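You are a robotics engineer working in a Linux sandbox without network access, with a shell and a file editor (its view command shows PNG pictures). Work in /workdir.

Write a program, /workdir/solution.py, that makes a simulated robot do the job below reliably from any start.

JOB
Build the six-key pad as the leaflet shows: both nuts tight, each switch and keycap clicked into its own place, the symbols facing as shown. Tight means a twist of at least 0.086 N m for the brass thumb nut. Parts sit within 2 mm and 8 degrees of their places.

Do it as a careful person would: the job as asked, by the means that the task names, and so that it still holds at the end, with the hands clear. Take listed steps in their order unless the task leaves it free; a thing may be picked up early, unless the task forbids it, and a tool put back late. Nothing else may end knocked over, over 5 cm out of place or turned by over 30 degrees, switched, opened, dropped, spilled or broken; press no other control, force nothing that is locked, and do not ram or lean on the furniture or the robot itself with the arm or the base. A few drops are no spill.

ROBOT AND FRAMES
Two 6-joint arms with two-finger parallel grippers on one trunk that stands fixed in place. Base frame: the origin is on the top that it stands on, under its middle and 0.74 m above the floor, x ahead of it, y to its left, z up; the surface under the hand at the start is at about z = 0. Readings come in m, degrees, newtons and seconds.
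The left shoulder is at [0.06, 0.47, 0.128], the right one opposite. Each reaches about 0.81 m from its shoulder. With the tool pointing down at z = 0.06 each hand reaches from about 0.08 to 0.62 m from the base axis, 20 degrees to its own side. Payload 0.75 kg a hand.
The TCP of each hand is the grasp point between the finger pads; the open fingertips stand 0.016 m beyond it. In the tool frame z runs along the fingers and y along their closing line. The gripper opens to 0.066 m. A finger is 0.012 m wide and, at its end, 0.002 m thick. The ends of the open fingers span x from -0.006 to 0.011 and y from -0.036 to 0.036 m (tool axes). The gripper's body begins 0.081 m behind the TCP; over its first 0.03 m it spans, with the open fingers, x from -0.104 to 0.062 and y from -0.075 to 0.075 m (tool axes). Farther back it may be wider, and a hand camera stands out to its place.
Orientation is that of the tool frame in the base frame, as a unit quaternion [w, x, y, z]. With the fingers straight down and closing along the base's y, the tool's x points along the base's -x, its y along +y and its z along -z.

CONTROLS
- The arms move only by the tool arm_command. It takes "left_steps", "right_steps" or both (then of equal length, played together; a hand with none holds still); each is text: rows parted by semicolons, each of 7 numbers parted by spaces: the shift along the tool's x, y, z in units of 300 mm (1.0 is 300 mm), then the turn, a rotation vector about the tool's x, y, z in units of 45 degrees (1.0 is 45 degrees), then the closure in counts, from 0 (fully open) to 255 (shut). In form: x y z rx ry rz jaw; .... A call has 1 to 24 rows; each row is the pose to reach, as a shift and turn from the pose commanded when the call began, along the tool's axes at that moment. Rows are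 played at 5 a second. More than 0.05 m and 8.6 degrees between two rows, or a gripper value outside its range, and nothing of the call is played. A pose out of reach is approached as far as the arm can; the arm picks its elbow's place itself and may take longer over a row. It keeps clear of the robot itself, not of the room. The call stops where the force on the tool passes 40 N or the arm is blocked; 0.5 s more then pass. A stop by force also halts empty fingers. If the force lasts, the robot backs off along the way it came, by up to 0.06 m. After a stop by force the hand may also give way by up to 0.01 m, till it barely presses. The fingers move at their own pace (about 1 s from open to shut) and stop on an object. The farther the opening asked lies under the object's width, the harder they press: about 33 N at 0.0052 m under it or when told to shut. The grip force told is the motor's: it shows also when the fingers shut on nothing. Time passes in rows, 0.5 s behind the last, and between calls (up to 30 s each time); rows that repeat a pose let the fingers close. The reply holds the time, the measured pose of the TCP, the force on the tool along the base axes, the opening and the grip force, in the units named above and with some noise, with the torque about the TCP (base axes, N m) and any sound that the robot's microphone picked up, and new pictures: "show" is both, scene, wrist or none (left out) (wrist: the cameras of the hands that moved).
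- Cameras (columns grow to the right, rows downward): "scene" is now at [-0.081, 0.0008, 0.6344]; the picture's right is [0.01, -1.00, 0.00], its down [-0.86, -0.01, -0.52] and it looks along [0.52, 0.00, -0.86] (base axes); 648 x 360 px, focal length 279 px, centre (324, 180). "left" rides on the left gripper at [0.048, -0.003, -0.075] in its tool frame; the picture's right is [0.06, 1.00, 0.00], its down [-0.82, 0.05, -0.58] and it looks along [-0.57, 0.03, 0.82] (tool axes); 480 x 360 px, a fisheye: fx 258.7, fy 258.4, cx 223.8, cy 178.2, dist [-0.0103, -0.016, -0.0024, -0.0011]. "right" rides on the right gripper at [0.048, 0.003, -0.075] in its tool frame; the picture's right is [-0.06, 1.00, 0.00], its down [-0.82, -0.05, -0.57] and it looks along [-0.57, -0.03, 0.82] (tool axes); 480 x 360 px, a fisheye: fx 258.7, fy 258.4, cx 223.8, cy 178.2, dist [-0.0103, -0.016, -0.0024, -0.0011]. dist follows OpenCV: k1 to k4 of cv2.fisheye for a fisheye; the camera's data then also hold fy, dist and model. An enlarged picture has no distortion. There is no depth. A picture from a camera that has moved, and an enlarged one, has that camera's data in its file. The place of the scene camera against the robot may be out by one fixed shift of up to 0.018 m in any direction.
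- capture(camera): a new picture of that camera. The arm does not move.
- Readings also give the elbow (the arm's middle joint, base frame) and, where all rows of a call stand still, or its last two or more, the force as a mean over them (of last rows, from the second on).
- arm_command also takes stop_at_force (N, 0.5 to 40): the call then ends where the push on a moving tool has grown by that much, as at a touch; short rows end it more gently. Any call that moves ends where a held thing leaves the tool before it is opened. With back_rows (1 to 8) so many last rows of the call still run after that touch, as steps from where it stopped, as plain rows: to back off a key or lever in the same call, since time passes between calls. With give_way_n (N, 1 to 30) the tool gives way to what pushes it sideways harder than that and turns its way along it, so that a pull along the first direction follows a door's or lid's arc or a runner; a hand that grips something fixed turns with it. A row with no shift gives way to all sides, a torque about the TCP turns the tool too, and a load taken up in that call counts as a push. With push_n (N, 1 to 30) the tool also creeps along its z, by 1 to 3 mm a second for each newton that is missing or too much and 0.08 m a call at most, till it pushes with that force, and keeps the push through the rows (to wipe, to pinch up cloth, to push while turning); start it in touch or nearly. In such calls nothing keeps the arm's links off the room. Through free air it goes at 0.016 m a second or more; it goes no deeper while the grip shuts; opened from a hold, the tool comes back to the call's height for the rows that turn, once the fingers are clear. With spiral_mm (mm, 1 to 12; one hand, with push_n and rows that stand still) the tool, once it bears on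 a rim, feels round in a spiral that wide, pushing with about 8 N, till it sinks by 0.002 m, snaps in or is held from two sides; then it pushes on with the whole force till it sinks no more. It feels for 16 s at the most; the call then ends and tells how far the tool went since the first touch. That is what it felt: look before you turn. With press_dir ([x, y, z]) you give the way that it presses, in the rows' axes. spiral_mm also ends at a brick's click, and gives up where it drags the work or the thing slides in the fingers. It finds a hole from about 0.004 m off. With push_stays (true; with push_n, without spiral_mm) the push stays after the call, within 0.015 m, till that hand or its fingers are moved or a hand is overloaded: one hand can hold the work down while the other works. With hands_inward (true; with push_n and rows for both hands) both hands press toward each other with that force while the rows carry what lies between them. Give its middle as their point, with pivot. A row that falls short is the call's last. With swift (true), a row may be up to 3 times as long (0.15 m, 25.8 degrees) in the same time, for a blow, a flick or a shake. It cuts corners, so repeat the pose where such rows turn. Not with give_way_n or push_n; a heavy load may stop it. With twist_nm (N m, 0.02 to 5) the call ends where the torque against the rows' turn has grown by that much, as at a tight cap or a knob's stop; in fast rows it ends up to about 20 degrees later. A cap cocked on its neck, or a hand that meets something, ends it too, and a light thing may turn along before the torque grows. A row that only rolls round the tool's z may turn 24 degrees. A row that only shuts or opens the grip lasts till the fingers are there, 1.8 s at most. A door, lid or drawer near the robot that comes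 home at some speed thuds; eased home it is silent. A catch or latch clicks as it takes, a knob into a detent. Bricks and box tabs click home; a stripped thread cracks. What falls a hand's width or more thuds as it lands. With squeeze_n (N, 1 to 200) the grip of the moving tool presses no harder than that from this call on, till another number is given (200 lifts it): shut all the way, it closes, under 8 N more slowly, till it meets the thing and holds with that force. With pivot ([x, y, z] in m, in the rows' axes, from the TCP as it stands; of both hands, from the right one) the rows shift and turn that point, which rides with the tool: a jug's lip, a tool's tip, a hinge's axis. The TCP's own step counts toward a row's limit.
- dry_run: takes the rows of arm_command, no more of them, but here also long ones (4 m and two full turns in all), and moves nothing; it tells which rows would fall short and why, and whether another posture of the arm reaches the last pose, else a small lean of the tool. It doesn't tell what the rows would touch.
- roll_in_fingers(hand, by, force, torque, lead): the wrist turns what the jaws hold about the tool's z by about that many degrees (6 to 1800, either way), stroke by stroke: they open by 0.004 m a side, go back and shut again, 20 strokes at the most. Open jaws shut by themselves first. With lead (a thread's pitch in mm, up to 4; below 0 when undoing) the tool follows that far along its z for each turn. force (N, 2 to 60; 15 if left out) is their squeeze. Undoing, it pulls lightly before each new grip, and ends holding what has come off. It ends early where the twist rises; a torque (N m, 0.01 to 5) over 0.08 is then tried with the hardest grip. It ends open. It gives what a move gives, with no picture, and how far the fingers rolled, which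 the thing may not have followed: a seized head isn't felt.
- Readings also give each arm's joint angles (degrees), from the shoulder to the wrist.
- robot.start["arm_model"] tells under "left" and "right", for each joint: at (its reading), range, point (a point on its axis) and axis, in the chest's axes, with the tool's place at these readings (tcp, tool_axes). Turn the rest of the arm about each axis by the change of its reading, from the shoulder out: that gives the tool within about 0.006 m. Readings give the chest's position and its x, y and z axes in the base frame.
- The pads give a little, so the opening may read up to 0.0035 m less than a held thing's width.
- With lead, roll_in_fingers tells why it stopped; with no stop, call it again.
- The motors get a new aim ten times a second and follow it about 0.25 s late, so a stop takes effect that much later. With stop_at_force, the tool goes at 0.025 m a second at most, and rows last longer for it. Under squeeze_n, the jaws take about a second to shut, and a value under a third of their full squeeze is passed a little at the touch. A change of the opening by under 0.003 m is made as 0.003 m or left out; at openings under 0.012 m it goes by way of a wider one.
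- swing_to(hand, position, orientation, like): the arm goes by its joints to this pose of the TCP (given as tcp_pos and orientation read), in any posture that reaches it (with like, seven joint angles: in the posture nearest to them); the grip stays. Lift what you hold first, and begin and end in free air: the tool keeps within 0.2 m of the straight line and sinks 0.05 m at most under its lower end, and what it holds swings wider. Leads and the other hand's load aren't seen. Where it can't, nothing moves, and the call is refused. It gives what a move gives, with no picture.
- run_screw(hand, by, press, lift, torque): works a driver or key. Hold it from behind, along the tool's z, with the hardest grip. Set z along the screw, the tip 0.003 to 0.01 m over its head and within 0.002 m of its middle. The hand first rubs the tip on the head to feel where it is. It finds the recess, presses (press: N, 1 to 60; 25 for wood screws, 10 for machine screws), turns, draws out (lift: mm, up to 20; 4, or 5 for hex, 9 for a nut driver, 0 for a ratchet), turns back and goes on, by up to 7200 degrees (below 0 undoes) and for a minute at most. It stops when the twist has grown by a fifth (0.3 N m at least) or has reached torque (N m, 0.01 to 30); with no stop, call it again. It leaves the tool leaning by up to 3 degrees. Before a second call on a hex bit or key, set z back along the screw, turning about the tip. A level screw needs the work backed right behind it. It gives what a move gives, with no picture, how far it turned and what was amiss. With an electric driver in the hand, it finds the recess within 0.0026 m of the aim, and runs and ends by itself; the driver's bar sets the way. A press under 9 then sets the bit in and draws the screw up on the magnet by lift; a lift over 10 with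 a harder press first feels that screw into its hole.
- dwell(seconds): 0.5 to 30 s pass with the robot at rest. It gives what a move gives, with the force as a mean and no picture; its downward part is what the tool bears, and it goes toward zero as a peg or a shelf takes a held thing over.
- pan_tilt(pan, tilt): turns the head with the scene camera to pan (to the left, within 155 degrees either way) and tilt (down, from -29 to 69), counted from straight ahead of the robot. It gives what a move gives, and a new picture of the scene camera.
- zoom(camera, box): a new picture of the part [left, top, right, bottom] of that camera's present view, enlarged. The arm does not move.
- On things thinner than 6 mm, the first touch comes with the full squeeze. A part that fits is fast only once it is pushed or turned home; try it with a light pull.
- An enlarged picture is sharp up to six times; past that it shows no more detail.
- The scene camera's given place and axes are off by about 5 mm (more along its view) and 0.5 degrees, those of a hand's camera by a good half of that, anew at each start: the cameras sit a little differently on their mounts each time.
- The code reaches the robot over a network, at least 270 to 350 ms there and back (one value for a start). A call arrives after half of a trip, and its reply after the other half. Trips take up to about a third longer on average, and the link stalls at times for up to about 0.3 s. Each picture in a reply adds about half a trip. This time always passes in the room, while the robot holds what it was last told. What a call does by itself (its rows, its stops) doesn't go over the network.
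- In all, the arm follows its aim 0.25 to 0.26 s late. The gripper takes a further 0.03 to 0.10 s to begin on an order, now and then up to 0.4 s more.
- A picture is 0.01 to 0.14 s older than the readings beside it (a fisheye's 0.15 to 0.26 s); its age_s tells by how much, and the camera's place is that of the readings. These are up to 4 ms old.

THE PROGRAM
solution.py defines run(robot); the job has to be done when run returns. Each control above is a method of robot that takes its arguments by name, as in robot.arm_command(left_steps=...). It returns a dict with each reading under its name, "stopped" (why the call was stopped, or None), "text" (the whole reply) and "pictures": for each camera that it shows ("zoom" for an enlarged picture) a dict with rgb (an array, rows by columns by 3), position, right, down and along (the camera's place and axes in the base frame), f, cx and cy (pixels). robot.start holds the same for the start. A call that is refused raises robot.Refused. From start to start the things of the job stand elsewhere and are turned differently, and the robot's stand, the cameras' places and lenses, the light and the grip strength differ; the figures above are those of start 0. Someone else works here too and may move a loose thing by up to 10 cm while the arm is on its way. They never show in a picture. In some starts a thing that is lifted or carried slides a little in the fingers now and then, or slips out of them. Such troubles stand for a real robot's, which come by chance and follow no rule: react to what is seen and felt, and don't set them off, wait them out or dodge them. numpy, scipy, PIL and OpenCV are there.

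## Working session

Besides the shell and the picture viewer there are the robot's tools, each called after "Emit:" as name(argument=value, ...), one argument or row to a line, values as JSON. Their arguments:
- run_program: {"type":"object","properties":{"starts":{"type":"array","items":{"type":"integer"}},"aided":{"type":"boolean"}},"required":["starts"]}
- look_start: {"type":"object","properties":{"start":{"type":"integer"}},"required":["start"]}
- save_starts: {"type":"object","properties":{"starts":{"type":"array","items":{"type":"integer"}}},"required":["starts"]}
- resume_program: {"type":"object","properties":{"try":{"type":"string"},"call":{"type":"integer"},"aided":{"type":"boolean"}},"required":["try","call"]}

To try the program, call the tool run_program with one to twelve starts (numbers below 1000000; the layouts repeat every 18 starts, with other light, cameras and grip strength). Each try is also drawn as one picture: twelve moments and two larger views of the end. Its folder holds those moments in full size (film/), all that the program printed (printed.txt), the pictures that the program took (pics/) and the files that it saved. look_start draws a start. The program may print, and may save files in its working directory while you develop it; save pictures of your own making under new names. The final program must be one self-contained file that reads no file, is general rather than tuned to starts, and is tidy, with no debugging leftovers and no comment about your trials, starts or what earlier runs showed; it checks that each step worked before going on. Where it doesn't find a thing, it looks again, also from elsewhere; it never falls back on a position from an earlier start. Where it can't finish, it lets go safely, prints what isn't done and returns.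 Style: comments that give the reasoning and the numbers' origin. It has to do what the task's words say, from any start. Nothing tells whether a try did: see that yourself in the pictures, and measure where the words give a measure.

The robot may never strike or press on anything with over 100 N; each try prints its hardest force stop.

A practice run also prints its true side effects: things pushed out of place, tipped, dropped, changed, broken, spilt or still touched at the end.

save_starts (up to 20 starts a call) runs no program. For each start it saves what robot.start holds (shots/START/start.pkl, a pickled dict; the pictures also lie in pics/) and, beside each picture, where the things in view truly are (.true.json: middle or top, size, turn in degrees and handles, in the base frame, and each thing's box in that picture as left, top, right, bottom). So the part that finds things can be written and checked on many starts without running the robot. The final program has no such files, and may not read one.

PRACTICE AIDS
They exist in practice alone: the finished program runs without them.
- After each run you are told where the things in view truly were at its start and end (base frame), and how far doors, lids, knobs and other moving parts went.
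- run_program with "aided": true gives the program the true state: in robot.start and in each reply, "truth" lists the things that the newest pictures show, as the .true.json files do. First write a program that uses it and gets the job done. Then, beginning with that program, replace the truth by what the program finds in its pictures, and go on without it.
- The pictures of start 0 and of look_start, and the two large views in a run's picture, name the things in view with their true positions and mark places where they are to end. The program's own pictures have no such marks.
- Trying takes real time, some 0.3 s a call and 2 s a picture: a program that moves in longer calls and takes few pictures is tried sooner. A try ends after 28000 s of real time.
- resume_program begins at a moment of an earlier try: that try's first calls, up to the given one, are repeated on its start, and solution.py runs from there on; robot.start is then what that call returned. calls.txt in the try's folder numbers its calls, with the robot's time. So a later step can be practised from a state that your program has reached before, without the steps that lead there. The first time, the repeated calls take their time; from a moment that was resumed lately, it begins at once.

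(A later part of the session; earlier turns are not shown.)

```bash
cd /workdir/runs/032_start105; cut -c1-200 trace.txt | head -230
```

```text
[   3    6.3] travel left [300.   451.01 190.  ] [  4. -21. 116.  -0.  86.   4.]
[   5   10.8] travel right [ 300.   -451.39  190.  ] [  5. -21. 116.   0.  86.   5.]
[  15   10.8] cal 2 0.1 max 0.1 []
[  18   21.3] fingers [ 39.51  -4.35 -85.7 ]
[  19   25.9] travel left [254.7   54.64  92.41] [65. 22. 82.  0. 76. -1.]
[  21   27.2] cal 3 0.0 max 0.1 [array([-0.24,  0.1 ,  0.2 , -0.31,  0.35,  1.99])]
[  22   30.9] travel left [259.11  46.5   96.1 ] [ 73.  23.  82. -18.  74. -36.]
[  24   32.2] cal 4 0.5 max 0.5 [array([-0.25,  0.07, -0.23, -0.1 ,  0.85,  1.96])]
[  25   38.4] travel left [293.27  -5.24  92.41] [  64.   37.   57.    0.   85. -153.]
[  27   39.7] cal 5 0.5 max 0.7 [array([ 0.11,  0.32, -0.36,  0.38,  0.84,  2.53])]
[  29   47.6] travel left [246.88  71.73  80.3 ] [ 64.  11. 103.   1.  51.  -4.]
[  31   49.0] cal 6 0.5 max 0.8 [array([-0.1 ,  0.37,  0.03,  0.26,  0.62,  2.15])]
[  32   52.8] travel left [223.42  61.25  76.66] [ 68.   8. 109.  -1.  41.  44.]
[  34   54.1] cal 7 1.3 max 1.3 [array([-0.09,  0.69, -0.26,  0.26,  0.83,  2.13])]
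[  35   58.9] travel left [256.1   -6.48  96.1 ] [ 63.  49.  36.  12. 108.  96.]
[  37   60.2] cal 8 0.8 max 1.8 [array([-0.14,  0.71, -0.33,  0.19,  0.84,  2.07])]
[  38   64.4] travel left [244.85 -15.24  90.48] [ 73.  31.  69.  -9.  76. 157.]
[  40   65.8] cal 9 0.5 max 1.6 [array([-0.25,  0.74, -0.34,  0.21,  0.82,  1.85])]
[  41   72.5] travel left [263.5   28.24 100.26] [ 63.  47.  40.   7. 111.  17.]
[  43   73.8] cal 10 1.4 max 1.9 [array([-0.35,  0.89, -0.3 ,  0.22,  0.77,  1.64])]
[  44   79.5] travel left [300.   451.01 190.  ] [  5. -21. 115.  -0.  86.   3.]
[  47   81.9] fingers [ 48.43   3.4  -92.25]
[  48   87.0] travel right [259.25 -14.41  85.86] [66. 31. 70.  0. 80. -1.]
[  50   88.3] cal 11 0.1 max 1.9 [array([-0.54, -0.11,  0.01,  2.24,  0.24, -2.38])]
[  51   92.4] travel right [260.64 -13.47  86.35] [59. 30. 73. 16. 76. 36.]
[  53   93.7] cal 12 0.3 max 1.9 [array([-0.55, -0.06, -0.1 ,  2.27,  0.24, -2.39])]
[  54  100.5] travel right [260.39  39.47  85.86] [ 69.  42.  50.  -3.  88. 154.]
[  56  101.9] cal 13 0.2 max 1.9 [array([-0.56, -0.23,  0.07,  2.36,  0.46, -2.36])]
[  58  110.3] travel right [252.39 -30.4   76.28] [68. 19. 94. -3. 53.  3.]
[  60  111.7] cal 14 0.3 max 1.9 [array([-0.52, -0.15, -0.17,  2.34,  0.47, -2.3 ])]
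[  61  115.8] travel right [269.64 -34.71  74.8 ] [ 65.  16. 100.  -2.  44. -43.]
[  63  117.2] cal 15 1.2 max 1.9 [array([-0.63, -0.3 , -0.19,  2.37,  0.5 , -2.55])]
[  64  123.7] travel right [294.58  21.78  85.37] [  62.   36.   60.    7.   79. -154.]
[  66  125.0] cal 16 0.8 max 1.9 [array([-0.65, -0.26, -0.28,  2.32,  0.5 , -2.64])]
[  67  132.2] travel right [265.02 -84.31 190.62] [ 67.  32.  50. -10. 116. -21.]
[  70  138.5] travel right [ 300.   -451.39  190.  ] [  5. -21. 116.  -2.  85.   7.]
[  80  138.5] survey missing [] base [266.1   12.33   0.01   0.01  -0.   -87.95]
[  80  138.5] ===== circuit board cpu 26
[  80  138.5]   grasp left seat 1.1 open 44 [ 0.  0. -1.]
[  81  158.3]   travel left [354.78 227.52  41.09] [ 40.  12. 107.  -0.  60. -53.]
[  83  159.7]   loose ov1 0.94/322 [ 0.39 -2.67  1.46 -0.33 -0.68 -0.2 ] at [352.06 227.36  13.55] tilt 1
[  83  159.7]   grasp left seat 1.1 open 44 [ 0.  0. -1.]
[  86  163.6]   loose ov2 0.93/348 [-0.24  0.24  0.17 -0.28  0.08 -0.03] at [352.31 227.6   13.72] tilt 1
[  94  174.3]   settle True [ 0.07  0.06 -0.3  -0.09  0.06 -0.21]
[  95  175.6]   closed F[0.1, 0.4, 0.3] Tz-0.04 gap30.9
[  98  178.6]   held ov3 0.97/334 [ 0.    0.17 -0.4   0.15 -0.12 -0.11] gap 30.9
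[  99  183.2]   travel left [265.93  12.32  42.4 ] [ 66.  34.  72.   0.  74. -24.]
[ 101  184.5]     held ov4 0.95/333 [-0.    0.   -0.02  0.04  0.03  0.01] gap 30.9
[ 101  184.5]     pad ov5 1.00/168 [ 0.1   0.64 -0.24 -0.04 -0.01 -0.02]
[ 101  184.5]   both [ 0.67 -0.77 29.07  0.36 -0.3   0.06] aside 1.08 h 29.52 F[0.9, -1.4, 1.4] Tz0.04 gap30.9
[ 104  188.3]     held ov6 0.95/333 [ 0.01  0.01  0.04  0.06 -0.    0.01] gap 30.9
[ 104  188.3]     pad ov7 1.00/176 [ 0.21  0.11 -0.31 -0.04 -0.02 -0.08]
[ 104  188.3]   both [ 0.34 -1.07 13.98  0.18 -0.04 -0.01] aside 1.14 h 14.07 F[0.7, -1.1, 2.1] Tz0.00 gap30.9
[ 120  208.7]   settle False [-0.58 -0.55 -0.48  0.06 -0.12  0.01]
[ 123  211.9]     held ov8 0.95/328 [ 0.   -0.02 -0.01  0.16 -0.01 -0.02] gap 30.9
[ 123  211.9]     pad ov9 0.99/188 [-0.24 -0.07 -0.35 -0.04 -0.03  0.12]
[ 123  211.9]   both [-0.09  0.04  7.31  0.26 -0.13 -0.14] aside 0.24 h 7.52 F[0.9, -1.8, 1.3] Tz0.01 gap30.9
[ 129  220.1]     pad ov10 1.00/268 [-0.24  0.13 -0.44 -0.04  0.01  0.01]
[ 129  220.1]   seated circuit board ov11 0.95/298 [-0.19 -0.06  0.07  0.04 -0.36 -0.16] aside 0.34 h 0.55
[ 129  220.1] ===== switch plate cpu 30
[ 129  220.1]   grasp right seat 0.1 open 44 [0.  0.  1.2]
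[ 130  227.3]   travel left [300.   451.01 190.  ] [  5. -21. 115.  -1.  85.   3.]
[ 131  231.8]   travel right [ 348.35 -215.77   44.77] [ 43.  12. 107.  -3.  60. -45.]
[ 133  233.2]   loose ov12 1.00/366 [-0.55 -0.03  1.63  0.4   0.12 -0.16] at [ 348.8  -216.27   15.2 ] tilt 0
[ 133  233.2]   grasp right seat 0.1 open 44 [0.  0.  1.2]
[ 136  237.3]   loose ov13 1.00/401 [-0.19 -0.08 -0.11  0.28 -0.05  0.1 ] at [ 348.88 -216.47   15.1 ] tilt 0
[ 148  252.9]   settle True [ 0.18 -0.04 -0.01  0.08  0.06  0.1 ]
[ 149  254.3]   closed F[1.0, 2.9, -1.2] Tz0.02 gap31.6
[ 152  257.3]   held ov14 0.97/392 [ 0.51 -0.1  -0.12 -0.27 -0.21  0.07] gap 31.6
[ 153  261.9]   travel right [266.77  12.    44.32] [ 68.  39.  63.  -2.  78. -23.]
[ 155  263.2]     held ov15 0.99/381 [ 0.01  0.02 -2.12  0.34  0.07  0.03] gap 31.6
[ 155  263.2]     pad ov16 0.99/197 [ 0.65 -1.03 -0.22 -0.05  0.01 -0.  ]
[ 155  263.2]   both [-0.92  0.99 22.2  -0.16  0.07  0.26] aside 1.64 h 22.32 F[1.5, 1.3, -0.2] Tz0.03 gap31.6
[ 158  267.0]     held ov17 1.00/381 [ 0.    0.02 -0.02  0.04 -0.02  0.  ] gap 31.6
[ 158  267.0]     pad ov18 0.99/199 [-0.03  0.31  0.14 -0.05  0.01 -0.  ]
[ 158  267.0]   both [ 0.35  0.32 11.99 -0.03 -0.08  0.2 ] aside 0.70 h 12.10 F[1.2, -0.3, 2.9] Tz-0.03 gap31.6
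[ 174  287.4]   settle False [ 0.42  0.59 -0.19 -0.04  0.09  0.12]
[ 177  290.6]     held ov19 0.99/383 [ 0.   -0.04  0.02 -0.09  0.18  0.02] gap 31.6
[ 177  290.6]     pad ov20 0.99/207 [ 0.21 -0.05  0.27 -0.04 -0.01 -0.07]
[ 177  290.6]   both [-0.02 -0.3   4.75  0.21 -0.44 -0.07] aside 0.40 h 5.35 F[0.3, 1.4, 2.3] Tz-0.03 gap31.6
[ 183  298.7]     pad ov21 0.97/255 [-0.17 -0.03 -0.22 -0.04 -0.04  0.07]
[ 183  298.7]   seated switch plate ov22 1.00/337 [ 0.34 -0.47  0.03  0.02 -0.06  0.01] aside 0.59 h 0.11
[ 183  298.7] ===== left thumb nut cpu 36
[ 183  298.7]   grasp left seat 2.9 open 30 [-1.7   2.94  4.  ]
[ 184  307.3]   travel right [ 300.   -451.39  190.  ] [  5. -21. 116.  -2.  85.   7.]
[ 185  312.4]   travel left [353.87 -19.42  33.99] [59. 53. 38.  0. 88. 11.]
[ 187  313.7]   loose ov23 0.87/215 [ 0.92  0.91  1.44 -0.4   0.14 -8.3 ] at [356.92 -20.77   1.44] tilt 0
[ 187  313.7]   grasp left seat 2.7 open 30 [-1.7   2.94  4.  ]
[ 190  319.1]   loose ov24 0.87/293 [ 0.38  0.23 -0.49 -0.13 -0.17 -0.55] at [357.27 -20.5    0.94] tilt 1
[ 202  334.6]   settle True [ 0.15 -0.29  0.01  0.13 -0.02 -0.02]
[ 203  336.1]   closed F[4.7, -8.5, -0.1] Tz-0.01 gap15.8
[ 206  339.1]   held ov25 0.96/237 [ 0.62 -1.15  0.16  0.1   0.12  0.08] gap 15.8
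[ 206  339.1]   roll range (-165, 165, np.float64(-1.9761580767175815))
[ 208  348.3]   travel left [264.5   82.19  46.83] [ 62.  20.  93.   0.  65. 165.]
[ 210  349.7]     held ov26 0.97/144 [ 0.   -0.03 -0.21  0.2   0.2  -0.02] gap 15.8
[ 210  349.7]     pad ov27 0.86/388 [ 0.14 -1.41 -0.49  0.01 -0.03 -0.06]
[ 210  349.7]   both [ 1.27  2.08 20.49  0.39 -0.53  0.11] aside 2.45 h 20.57 F[0.0, 0.3, 1.0] Tz0.03 gap15.8
[ 213  354.0]     held ov28 0.98/151 [ 0.    0.02  0.11 -0.03  0.02 -0.06] gap 15.8
[ 213  354.0]     pad ov29 0.97/291 [0.26 0.08 0.04 0.12 0.01 0.04]
[ 213  354.0]   both [-0.32  0.8   7.38 -0.06 -0.08  0.11] aside 0.88 h 7.39 F[0.7, -0.6, 2.0] Tz-0.02 gap15.8
[ 225  370.3]   settle True [-0.08 -0.32  0.02 -0.07  0.07 -0.09]
[ 227  373.0]   press (3, 6, 6) F[0.3, 0.1, 7.4] Tz0.02 gap15.8 [0.36 0.07 0.07]
[ 229  374.4]     held ov30 0.97/152 [ 0.01 -0.07  0.05 -0.33  0.09 -0.05] gap 15.8
[ 229  374.4]     pad ov31 0.96/274 [-0.11 -0.37  0.01  0.17  0.01 -0.06]
[ 229  374.4]   both [-0.01  0.72  4.74  0.24  0.23  0.03] aside 0.72 h 4.78 F[-0.2, 0.7, 8.9] Tz0.00 gap15.8
[ 229  374.4]   roll range (-165, 165, np.float64(-165.28197280739641))
[ 230  377.9]     press (6, 12, 12) F[0.6, -2.0, 12.9] Tz-0.04 gap15.8 [-0.01 -0.   -0.1 ]
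[ 234  386.0]   stroke 330 15 False spin 165 F[0.2, -0.3, 6.7] Tz0.01 gap15.8
[ 240  394.9]     pad ov32 0.87/376 [-0.34  0.19 -0.29  0.02 -0.04 -0.07]
[ 240  394.9]   seated left thumb nut ov33 0.83/190 [-0.19  0.73  3.91  0.54  0.45  0.11] aside 0.76 h 4.00
[ 244  401.6]   settle True [-0.18 -0.14  0.59 -0.07 -0.07  0.  ]
[ 245  402.9]   closed F[1.0, -4.1, -0.2] Tz0.02 gap16.8
[ 246  404.4]     press (6, 12, 12) F[0.0, -1.0, 11.5] Tz-0.03 gap16.8 [-0.26 -0.01 -0.2 ]
[ 249  411.9]   stroke 330 15 False spin 165 F[0.7, -2.2, 7.2] Tz0.03 gap15.8
[ 255  420.3]     pad ov34 0.80/273 [-0.03 -0.13 -0.28 -0.01 -0.06  0.15]
[ 255  420.3]   seated left thumb nut ov35 0.81/189 [-0.14  0.73  3.43  0.58  0.33  0.14] aside 0.75 h 3.51
[ 257  424.5]   settle True [0.08 0.39 0.01 0.   0.02 0.  ]
[ 258  425.8]   closed F[2.0, -3.4, -0.4] Tz-0.03 gap16.8
[ 259  427.2]     press (6, 12, 12) F[-0.3, -0.3, 11.2] Tz-0.05 gap16.8 [-0.23 -0.13 -0.2 ]
[ 262  434.6]   stroke 330 15 False spin 165 F[-1.1, 0.6, 7.0] Tz0.00 gap15.8
[ 268  443.1]     pad ov36 0.81/263 [ 0.06 -0.25 -0.26 -0.01 -0.08 -0.02]
[ 268  443.1]   seated left thumb nut ov37 0.82/190 [-0.13  0.68  2.86  0.71  0.35  0.16] aside 0.71 h 2.95
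[ 272  451.2]   settle True [ 0.34  0.15 -0.13  0.    0.02  0.  ]
[ 273  452.5]   closed F[-1.1, 0.5, -0.7] Tz-0.04 gap16.7
[ 274  454.0]     press (6, 12, 12) F[1.1, -3.8, 11.5] Tz-0.03 gap16.0 [ 0.2 -0.4 -0.7]
[ 277  461.4]   stroke 330 15 False spin 165 F[1.8, -2.3, 6.5] Tz-0.04 gap15.8
[ 283  469.7]     pad ov38 0.85/334 [-0.1   0.2  -0.09  0.14 -0.04 -0.04]
[ 283  469.7]   seated left thumb nut ov39 0.81/189 [-0.11  0.74  2.23  0.63  0.34  0.41] aside 0.79 h 2.32
[ 285  475.4]   settle True [-0.27 -0.08  0.91  0.    0.02  0.  ]
[ 286  476.6]   closed F[3.0, -6.0, -0.8] Tz-0.03 gap16.8
[ 287  478.1]     press (6, 12, 12) F[0.5, -1.9, 12.6] Tz-0.01 gap16.8 [-0.46  0.09  0.1 ]
[ 290  486.1]   stroke 330 15 False spin 165 F[0.3, 1.3, 9.4] Tz0.00 gap15.8
[ 296  494.5]     pad ov40 0.87/372 [-0.26 -0.69 -0.22  0.14 -0.03  0.15]
[ 296  494.5]   seated left thumb nut ov41 0.82/186 [-0.02  0.72  1.7   0.4   0.11  0.23] aside 0.74 h 1.74
[ 302  504.9]   settle True [ 0.48 -0.12 -0.44 -0.06 -0.07 -0.16]
[ 303  506.2]   closed F[1.8, -2.6, 0.1] Tz0.03 gap16.8
[ 304  507.6]     press (6, 12, 12) F[0.3, -0.1, 12.5] Tz-0.03 gap16.8 [-0.01 -0.   -0.1 ]
[ 308  524.7]   stroke 330 5 False spin 164 F[2.1, -1.9, 9.0] Tz0.08 gap15.8
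[ 314  533.1]     pad ov42 0.86/354 [ 0.18 -0.11 -0.18  0.1  -0.04  0.08]
[ 314  533.1]   seated left thumb nut ov43 0.84/187 [-0.01  0.71  1.13  0.46  0.08  0.16] aside 0.72 h 1.18
[ 322  544.5]   settle True [-0.13  0.32  0.12 -0.16 -0.    0.  ]
[ 323  545.8]   closed F[-3.5, 4.4, 0.0] Tz-0.03 gap16.8
[ 324  547.3]     press (6, 12, 12) F[1.3, -4.6, 11.8] Tz0.00 gap15.8 [-0.28  0.43 -1.91]
[ 328  563.9]     * arm_command ['stopped in row 8 (left hand): the torque grew by the amount asked']
[ 328  563.9]   stroke 330 5 True spin 116 F[-0.9, -0.2, -0.2] Tz-0.10 gap15.8
[ 335  572.9]     pad ov44 0.74/385 [-2.79  0.   -0.2   0.11  0.01 -0.  ]
[ 335  572.9]   seated left thumb nut ov45 0.85/187 [ 2.57  0.66  0.67  0.11  0.03 -0.45] aside 2.70 h 0.68
[ 335  572.9] PRINT The left thumb nut: it has come off its stud.
[ 335  572.9] free hands
[ 339  587.1]   travel left [300.   451.01 190.  ] [  6. -21. 115.  -1.  85.   3.]
[ 349  587.1] survey missing [] base [265.36  12.51   0.01   0.05  -0.01 -87.73]
[ 349  587.1] ===== left thumb nut cpu 64
[ 349  587.1]   grasp left seat 0.0 open 30 [-2.94 -1.7   4.  ]
[ 350  600.3]   travel left [260.34  90.35  60.4 ] [63. 19. 94.  0. 67.  2.]
[ 352  601.7]   loose ov46 0.85/218 [-1.11 -0.11  0.26 -0.16  0.04 10.46] at [262.07  88.55  26.66] tilt 0
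[ 352  601.7]   grasp left seat 0.0 open 30 [-2.94 -1.7   4.  ]
[ 353  601.7]   pad ov47 0.64/518 [-0.29 -0.17 -1.37 -0.05 -0.16 -0.14]
[ 356  608.1]   loose ov48 0.87/294 [ 0.14  0.03 -0.13  0.35  0.    0.83] at [262.13  88.42  26.54] tilt 0
[ 360  614.2]   settle True [-0.24 -0.06  0.2   0.07  0.06 -0.15]
[ 361  615.4]   closed F[1.9, -4.1, 0.8] Tz0.09 gap16.2
[ 361  615.4]   roll range (-165, 165, np.float64(-13.812549228185162))
[ 362  617.0]     press (6, 12, 12) F[-0.5, 1.0, 11.3] Tz0.07 gap16.2 [-0.24  0.   -0.09]
[ 363  618.4]     * arm_command ['stopped in row 3 (left hand): the torque grew by the amount asked']
[ 363  618.4]   stroke 179 15 True spin -2 F[-2.4, 4.4, -0.4] Tz-0.08 gap15.8
[ 369  625.7]     pad ov49 0.75/257 [ 0.95  0.19 -0.64 -0.    0.06 -0.45]
[ 369  625.7]   seated left thumb nut ov50 0.81/187 [ 0.73  0.65  0.75  0.28 -0.2  -0.13] aside 0.99 h 0.79
[ 375  634.8]   settle True [ 0.6  -0.05 -0.23 -0.09  0.09  0.  ]
[ 376  636.1]   closed F[0.3, 1.2, 3.0] Tz-0.02 gap17.0
[ 377  637.5]     press (6, 12, 12) F[0.3, -0.8, 11.9] Tz-0.03 gap17.0 [-0.  0.  0.]
[ 378  639.8]     * arm_command ['stopped in row 7 (left hand): the torque grew by the amount asked']
[ 378  639.8]   stroke 330 5 True spin -139 F[-1.1, 0.6, 0.0] Tz0.00 gap16.0
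[ 383  645.0]     pad ov51 0.89/348 [ 0.21  0.32 -0.19  0.02 -0.03  0.16]
[ 383  645.0]   seated left thumb nut ov52 0.81/188 [ 0.1   0.58  1.09  0.65  0.01 -0.17] aside 0.60 h 1.15
[ 383  645.0] ===== right thumb nut cpu 71
[ 383  645.0]   grasp right seat 4.2 open 30 [-1.7  -2.94  4.  ]
[ 385  656.3]   travel left [300.   451.01 190.  ] [  5. -21. 116.  -0.  85.   3.]
[ 386  661.4]   travel right [433.55 -26.22  34.01] [51. 57. 34. -3. 90. -5.]
[ 388  662.7]   loose ov53 0.88/219 [  0.64  -1.32   1.21   0.26  -0.15 -13.16] at [435.97 -24.75   1.22] tilt 0
[ 388  662.7]   grasp right seat 4.0 open 30 [-1.7  -2.94  4.  ]
[ 391  668.9]   loose ov54 0.87/268 [-0.1   0.17 -0.06  0.26 -0.12 -0.68] at [435.92 -24.56   1.16] tilt 1
[ 405  687.1]   settle False [ 1.98 -0.34  2.51  0.18  0.37 -0.06]
[ 405  687.1] PRINT The right thumb nut: the fingers do not get round it.
[ 405  687.1] free hands
[ 408  694.9]   travel right [ 300.   -451.39  190.  ] [  5. -21. 116.  -3.  85.   7.]
[ 418  694.9] survey missing [] base [266.13  11.64   0.01   0.04  -0.01 -88.22]
[ 418  694.9] ===== right thumb nut cpu 81
[ 418  694.9]   grasp right seat 3.9 open 30 [-1.7  -2.94  4.  ]
[ 419  710.4]   travel right [432.39 -25.85  34.42] [51. 54. 35. -3. 89.  9.]
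[ 421  711.8]   loose ov55 0.87/218 [  1.19  -1.1    1.02  -0.1   -0.01 -14.83] at [435.95 -24.81   1.48] tilt 0
[ 421  711.8]   grasp right seat 3.9 open 30 [-0.  -3.4  4. ]
[ 422  717.1]   travel right [433.94 -27.74  35.46] [51. 55. 35. -3. 89. -7.]
[ 424  718.5]   loose ov56 0.88/217 [  0.09   0.31  -0.06  -0.17   0.19 -15.21] at [436.18 -24.59   1.42] tilt 0
[ 424  718.5]   grasp right seat 4.1 open 30 [-0.  -3.4  4. ]
[ 425  724.0]   travel right [433.61 -26.95  35.41] [51. 56. 34. -3. 90.  9.]
[ 427  725.3]   loose ov57 0.89/218 [ -0.08  -0.15   0.05   0.17  -0.08 -14.27] at [436.02 -24.63   1.47] tilt 0
[ 430  728.8]   loose ov58 0.88/278 [-0.03 -0.37 -0.39  0.23  0.23 14.38] at [435.68 -24.79   1.07] tilt 1
[ 444  746.8]   settle False [ 1.74 -0.75  4.63  0.11  0.24 -0.11]
[ 444  746.8] PRINT The right thumb nut: the fingers do not get round it.
[ 444  746.8] free hands
[ 447  754.6]   travel right [ 300.   -451.39  190.  ] [  6. -21. 116.  -3.  85.   7.]
[ 457  754.6] survey missing [] base [266.15  11.64   0.02   0.09  -0.02 -88.2 ]
[ 457  754.6] ===== right thumb nut cpu 93
[ 457  754.6]   grasp right seat 4.0 open 30 [-0.  -3.4  4. ]
[ 458  770.4]   travel right [432.36 -25.85  34.49] [51. 55. 35. -3. 89.  9.]
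[ 460  771.8]   loose ov59 0.87/219 [ 1.54 -0.25  1.01 -0.16 -0.16  0.17] at [435.96 -24.74   1.53] tilt 0
[ 460  771.8]   grasp right seat 4.0 open 30 [-0.  -3.4  4. ]
[ 463  778.0]   loose ov60 0.88/272 [-0.07 -0.11 -0.15  0.26  0.22 14.84] at [435.84 -24.77   1.38] tilt 0
[ 475  793.5]   settle True [ 0.34  0.47  0.26 -0.05  0.12 -0.03]
[ 476  794.8]   closed F[-2.4, -4.4, 0.7] Tz-0.01 gap15.8
[ 479  797.8]   held ov61 0.96/216 [ 0.07  1.33 -0.29 -0.06 -0.01 -0.11] gap 15.8
[ 479  797.8]   roll range (-165, 165, np.float64(3.899544268912507))
[ 481  806.9]   travel right [271.51 -59.73  47.25] [  64.   24.   88.   -3.   67. -165.]
[ 483  808.2]     held ov62 0.88/131 [ 0.    0.01 -0.07 -0.14  0.02 -0.15] gap 15.8
[ 483  808.2]       LOW ov63 0.56/485
[ 483  808.2]     pad ov63 0.56/485 [ 0.78 -1.75 -2.22  0.26  0.02 -0.62]
[ 483  808.2]   both [-0.02  0.51 22.95  0.08  0.17 -0.5 ] aside 0.55 h 22.98 F[-1.2, -2.4, 1.1] Tz-0.04 gap15.8
[ 486  813.5]     held ov64 0.97/142 [-0.01 -0.01  0.09  0.04 -0.01  0.5 ] gap 15.8
[ 486  813.5]     pad ov65 0.76/391 [-0.19  1.23 -0.05 -0.04  0.26  0.62]
[ 486  813.5]   both [ 2.89 -1.73  6.33  0.36 -0.48 -0.06] aside 3.37 h 6.41 F[0.6, 0.4, 9.3] Tz-0.02 gap15.8
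[ 502  834.8]   settle False [-1.04  0.05  0.73 -0.17 -0.16 -0.15]
[ 504  837.5]   press (3, 6, 6) F[2.1, 2.4, 12.2] Tz-0.04 gap15.8 [-0.34 -0.2   0.17]
[ 506  838.9]     held ov66 0.96/151 [0.09 0.08 0.4  0.59 0.06 0.43] gap 15.8
[ 506  838.9]     pad ov67 0.73/399 [ 1.37 -1.3   0.1   0.05  0.16 -0.68]
[ 506  838.9]   both [-1.08  0.9   4.89 -0.13 -0.4   0.04] aside 1.42 h 4.93 F[1.4, 2.2, 12.0] Tz-0.05 gap15.8
[ 506  838.9]   roll range (-165, 165, np.float64(-164.9050412785328))
[ 507  842.2]     press (6, 12, 12) F[1.4, 3.0, 12.7] Tz-0.04 gap15.8 [ 0.11 -0.11 -0.7 ]
[ 510  849.5]   stroke 330 15 False spin 165 F[0.8, 3.2, 6.5] Tz-0.01 gap15.8
[ 516  857.9]       LOW ov68 0.53/436
[ 516  857.9]     pad ov68 0.53/436 [ 0.71 -1.64 -2.8   0.17  0.15 -0.01]
[ 516  857.9]   seated right thumb nut ov69 0.85/195 [-1.47  2.53  6.91  0.21 -0.82 -0.23] aside 2.95 h 7.00
```

```bash
cd /workdir/runs/032_start105; cut -c1-170 trace.txt | sed -n 231,400p | grep -v "travel\|survey"
```

```text
[ 516  857.9] PRINT The right thumb nut: it has come off its stud.
[ 516  857.9] free hands
[ 531  878.0] ===== right thumb nut cpu 111
[ 531  878.0]   grasp right seat 0.0 open 30 [ 2.94 -1.7   4.  ]
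[ 534  894.9]   loose ov70 0.85/219 [ 0.81 -0.25  0.76 -0.29  0.21 -0.33] at [267.07 -65.37  30.37] tilt 0
[ 534  894.9]   grasp right seat 0.0 open 30 [ 2.94 -1.7   4.  ]
[ 535  894.9]   pad ov71 0.79/520 [ 0.96 -0.53 -0.36  0.07 -0.17 -0.1 ]
[ 538  902.5]   loose ov72 0.84/268 [ 0.03  0.06  0.19  0.02  0.09 15.05] at [267.13 -65.39  30.55] tilt 0
[ 544  910.8]   settle True [-0.15  0.53  0.47  0.2  -0.03  0.01]
[ 545  912.3]   closed F[1.5, 3.4, 0.1] Tz0.01 gap15.8
[ 545  912.3]   roll range (-165, 165, np.float64(-8.322307119246943))
[ 546  913.8]     press (6, 12, 12) F[1.4, 2.5, 11.6] Tz0.01 gap15.8 [-0.11 -0.06 -0.39]
[ 548  917.9]   stroke 173 15 False spin 165 F[2.4, 6.4, 10.7] Tz-0.04 gap15.8
[ 554  926.4]     pad ov73 0.69/487 [-0.48 -0.37  0.   -0.02  0.19 -0.16]
[ 554  926.4]   seated right thumb nut ov74 0.80/195 [-0.8   0.81  3.55  0.17 -0.94 -0.14] aside 1.15 h 3.64
[ 566  942.8]   settle False [ 1.   -0.51  0.49 -0.09  0.31 -0.02]
[ 567  944.2]   closed F[2.1, 3.0, 0.8] Tz-0.01 gap16.3
[ 568  945.6]     press (6, 12, 12) F[1.5, 3.7, 11.7] Tz-0.01 gap16.0 [ 0.08  0.29 -1.11]
[ 572  954.1]   stroke 331 15 False spin 164 F[1.8, 3.9, 6.1] Tz0.03 gap15.8
[ 578  962.6]       LOW ov75 0.53/433
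[ 578  962.6]     pad ov75 0.53/433 [ 0.54 -1.43 -2.73  0.07  0.16  0.03]
[ 578  962.6]   seated right thumb nut ov76 0.77/193 [-1.25  2.21  5.47 -0.03 -0.93 -0.13] aside 2.56 h 5.55
[ 578  962.6] PRINT The right thumb nut: it has come off its stud.
[ 578  962.6] free hands
[ 593  982.5] ===== right thumb nut cpu 126
[ 593  982.5]   grasp right seat 0.0 open 30 [ 2.94 -1.7   4.  ]
[ 596  999.3]   loose ov77 0.84/219 [  0.67  -0.37   1.28  -0.33   0.41 -16.21] at [266.51 -65.37  29.62] tilt 0
[ 596  999.3]   grasp right seat 0.0 open 30 [ 3.4 -0.   4. ]
[ 597  999.3]   pad ov78 0.82/518 [ 0.86 -0.62 -0.02  0.05 -0.17 -0.11]
[ 600 1007.5]   loose ov79 0.88/271 [ 0.    0.57 -0.27  0.21  0.12 -0.26] at [267.06 -65.52  29.35] tilt 0
[ 614 1025.5]   settle False [ 0.85  0.35  1.33  0.05  0.06 -0.17]
[ 615 1026.7]   closed F[-2.5, -2.3, 2.1] Tz0.03 gap16.2
[ 615 1026.7]   roll range (-165, 165, np.float64(-8.51391266884383))
[ 616 1028.2]     press (6, 12, 12) F[2.2, 3.4, 10.9] Tz0.00 gap16.0 [-0.05 -0.09 -1.22]
[ 618 1032.5]   stroke 174 15 False spin 165 F[2.8, 8.0, 10.9] Tz0.01 gap15.8
[ 624 1040.8]     pad ov80 0.68/474 [ 0.76 -0.6   0.27  0.01  0.11 -0.69]
[ 624 1040.8]   seated right thumb nut ov81 0.81/193 [-0.94  0.88  2.7   0.15 -0.61  0.25] aside 1.32 h 2.77
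[ 634 1056.2]   settle True [-0.51  0.24  0.12 -0.13 -0.1  -0.13]
[ 635 1057.4]   closed F[0.9, 0.0, 0.6] Tz0.04 gap16.0
[ 636 1058.8]     press (6, 12, 12) F[-1.8, 0.2, 11.1] Tz-0.02 gap16.0 [-0.06 -0.03 -0.52]
[ 640 1067.2]   stroke 331 15 False spin 165 F[1.8, 2.8, 6.8] Tz0.02 gap15.8
[ 646 1075.5]       LOW ov82 0.57/439
[ 646 1075.5]     pad ov82 0.57/439 [ 0.86 -1.74 -2.68  0.09  0.1   0.11]
[ 646 1075.5]   seated right thumb nut ov83 0.78/191 [-1.5   2.4   4.85 -0.27 -0.44 -0.08] aside 2.84 h 4.91
[ 646 1075.5] PRINT The right thumb nut: it has come off its stud.
[ 646 1075.5] free hands
[ 661 1095.2] ===== right thumb nut cpu 143
[ 661 1095.2]   grasp right seat 0.0 open 30 [ 2.94 -1.7   4.  ]
[ 664 1112.1]   loose ov84 0.84/219 [ 0.81 -0.22  0.72 -0.03  0.01 14.72] at [265.55 -66.84  28.37] tilt 0
[ 664 1112.1]   grasp right seat 0.0 open 30 [ 2.94 -1.7   4.  ]
[ 665 1112.1]   pad ov85 0.82/503 [ 1.01 -0.66 -0.44  0.06 -0.2  -0.04]
[ 668 1120.0]   loose ov86 0.89/270 [  0.12   0.42  -0.21   0.18  -0.03 -15.9 ] at [265.99 -66.85  28.16] tilt 0
[ 682 1138.2]   settle False [ 1.89  0.41  1.64  0.12  0.35 -0.14]
[ 682 1138.2] PRINT The right thumb nut: the fingers do not get round it.
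[ 682 1138.2] free hands
[ 695 1145.2] ===== right thumb nut cpu 154
[ 695 1145.2]   grasp right seat 0.0 open 30 [ 2.94 -1.7   4.  ]
[ 698 1161.9]   loose ov87 0.85/219 [ 0.78  0.04  0.74 -0.07 -0.11 15.15] at [265.65 -66.86  28.67] tilt 0
[ 698 1161.9]   grasp right seat 0.0 open 30 [ 2.94 -1.7   4.  ]
[ 699 1161.9]   pad ov88 0.80/514 [ 0.67 -0.31 -0.06  0.09 -0.19 -0.07]
[ 702 1169.6]   loose ov89 0.89/270 [ 0.12 -0.02 -0.04 -0.02  0.22 15.02] at [265.67 -66.99  28.63] tilt 0
[ 710 1180.4]   settle True [-0.01 -0.46  0.54  0.23 -0.09 -0.23]
[ 711 1181.7]   closed F[-0.1, 0.1, -1.1] Tz-0.01 gap15.8
[ 711 1181.7]   roll range (-165, 165, np.float64(-23.18438546787027))
[ 712 1183.2]     press (6, 12, 12) F[0.5, 2.3, 12.6] Tz-0.08 gap15.8 [ 0.03  0.01 -0.21]
[ 714 1187.7]   stroke 188 15 False spin 164 F[2.8, 5.2, 8.6] Tz-0.01 gap15.8
[ 720 1196.0]       LOW ov90 0.55/479
[ 720 1196.0]     pad ov90 0.55/479 [ 0.62 -1.45 -2.35  0.04  0.12 -0.04]
[ 720 1196.0]   seated right thumb nut ov91 0.80/193 [-1.49  2.03  4.32 -0.52 -0.31 -0.05] aside 2.52 h 4.39
[ 720 1196.0] PRINT The right thumb nut: it has come off its stud.
[ 720 1196.0] free hands
[ 735 1215.4] PRINT Giving up: the right thumb nut cannot be fitted.
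[ 735 1215.4] free hands
[ 735 1215.4] PRINT Not fitted: right thumb nut, red switch, yellow switch, blue switch, brown switch, green switch, purple switch, white keycap, teal keycap, grey keycap
```

```bash
cd /workdir/runs/032_start105; cat /workdir/mont.py; python /workdir/mont.py /workdir/pics/m.png 4 1 ov/027.jpg ov/032.jpg ov/033.jpg ov/044.jpg ov/047.jpg ov/063.jpg ov/065.jpg ov/068.jpg
```

```text
import sys
from PIL import Image, ImageDraw
def mont(files,out,cols=2,scale=1.0,label=True):
    ims=[Image.open(f).convert('RGB') if isinstance(f,str) else Image.fromarray(f) for f in files]
    w=max(i.width for i in ims);h=max(i.height for i in ims)
    w=int(w*scale);h=int(h*scale)
    rows=(len(ims)+cols-1)//cols
    M=Image.new('RGB',(w*cols,h*rows))
    for k,i in enumerate(ims):
        if scale!=1: i=i.resize((int(i.width*scale),int(i.height*scale)),Image.LANCZOS)
        if label and isinstance(files[k],str): ImageDraw.Draw(i).text((2,2),files[k].split('/')[-1][:-4],fill=(255,255,0))
        M.paste(i,((k%cols)*w,(k//cols)*h))
    M.save(out)
if __name__=='__main__':
    mont(sys.argv[4:],sys.argv[1],int(sys.argv[2]),float(sys.argv[3]))
```

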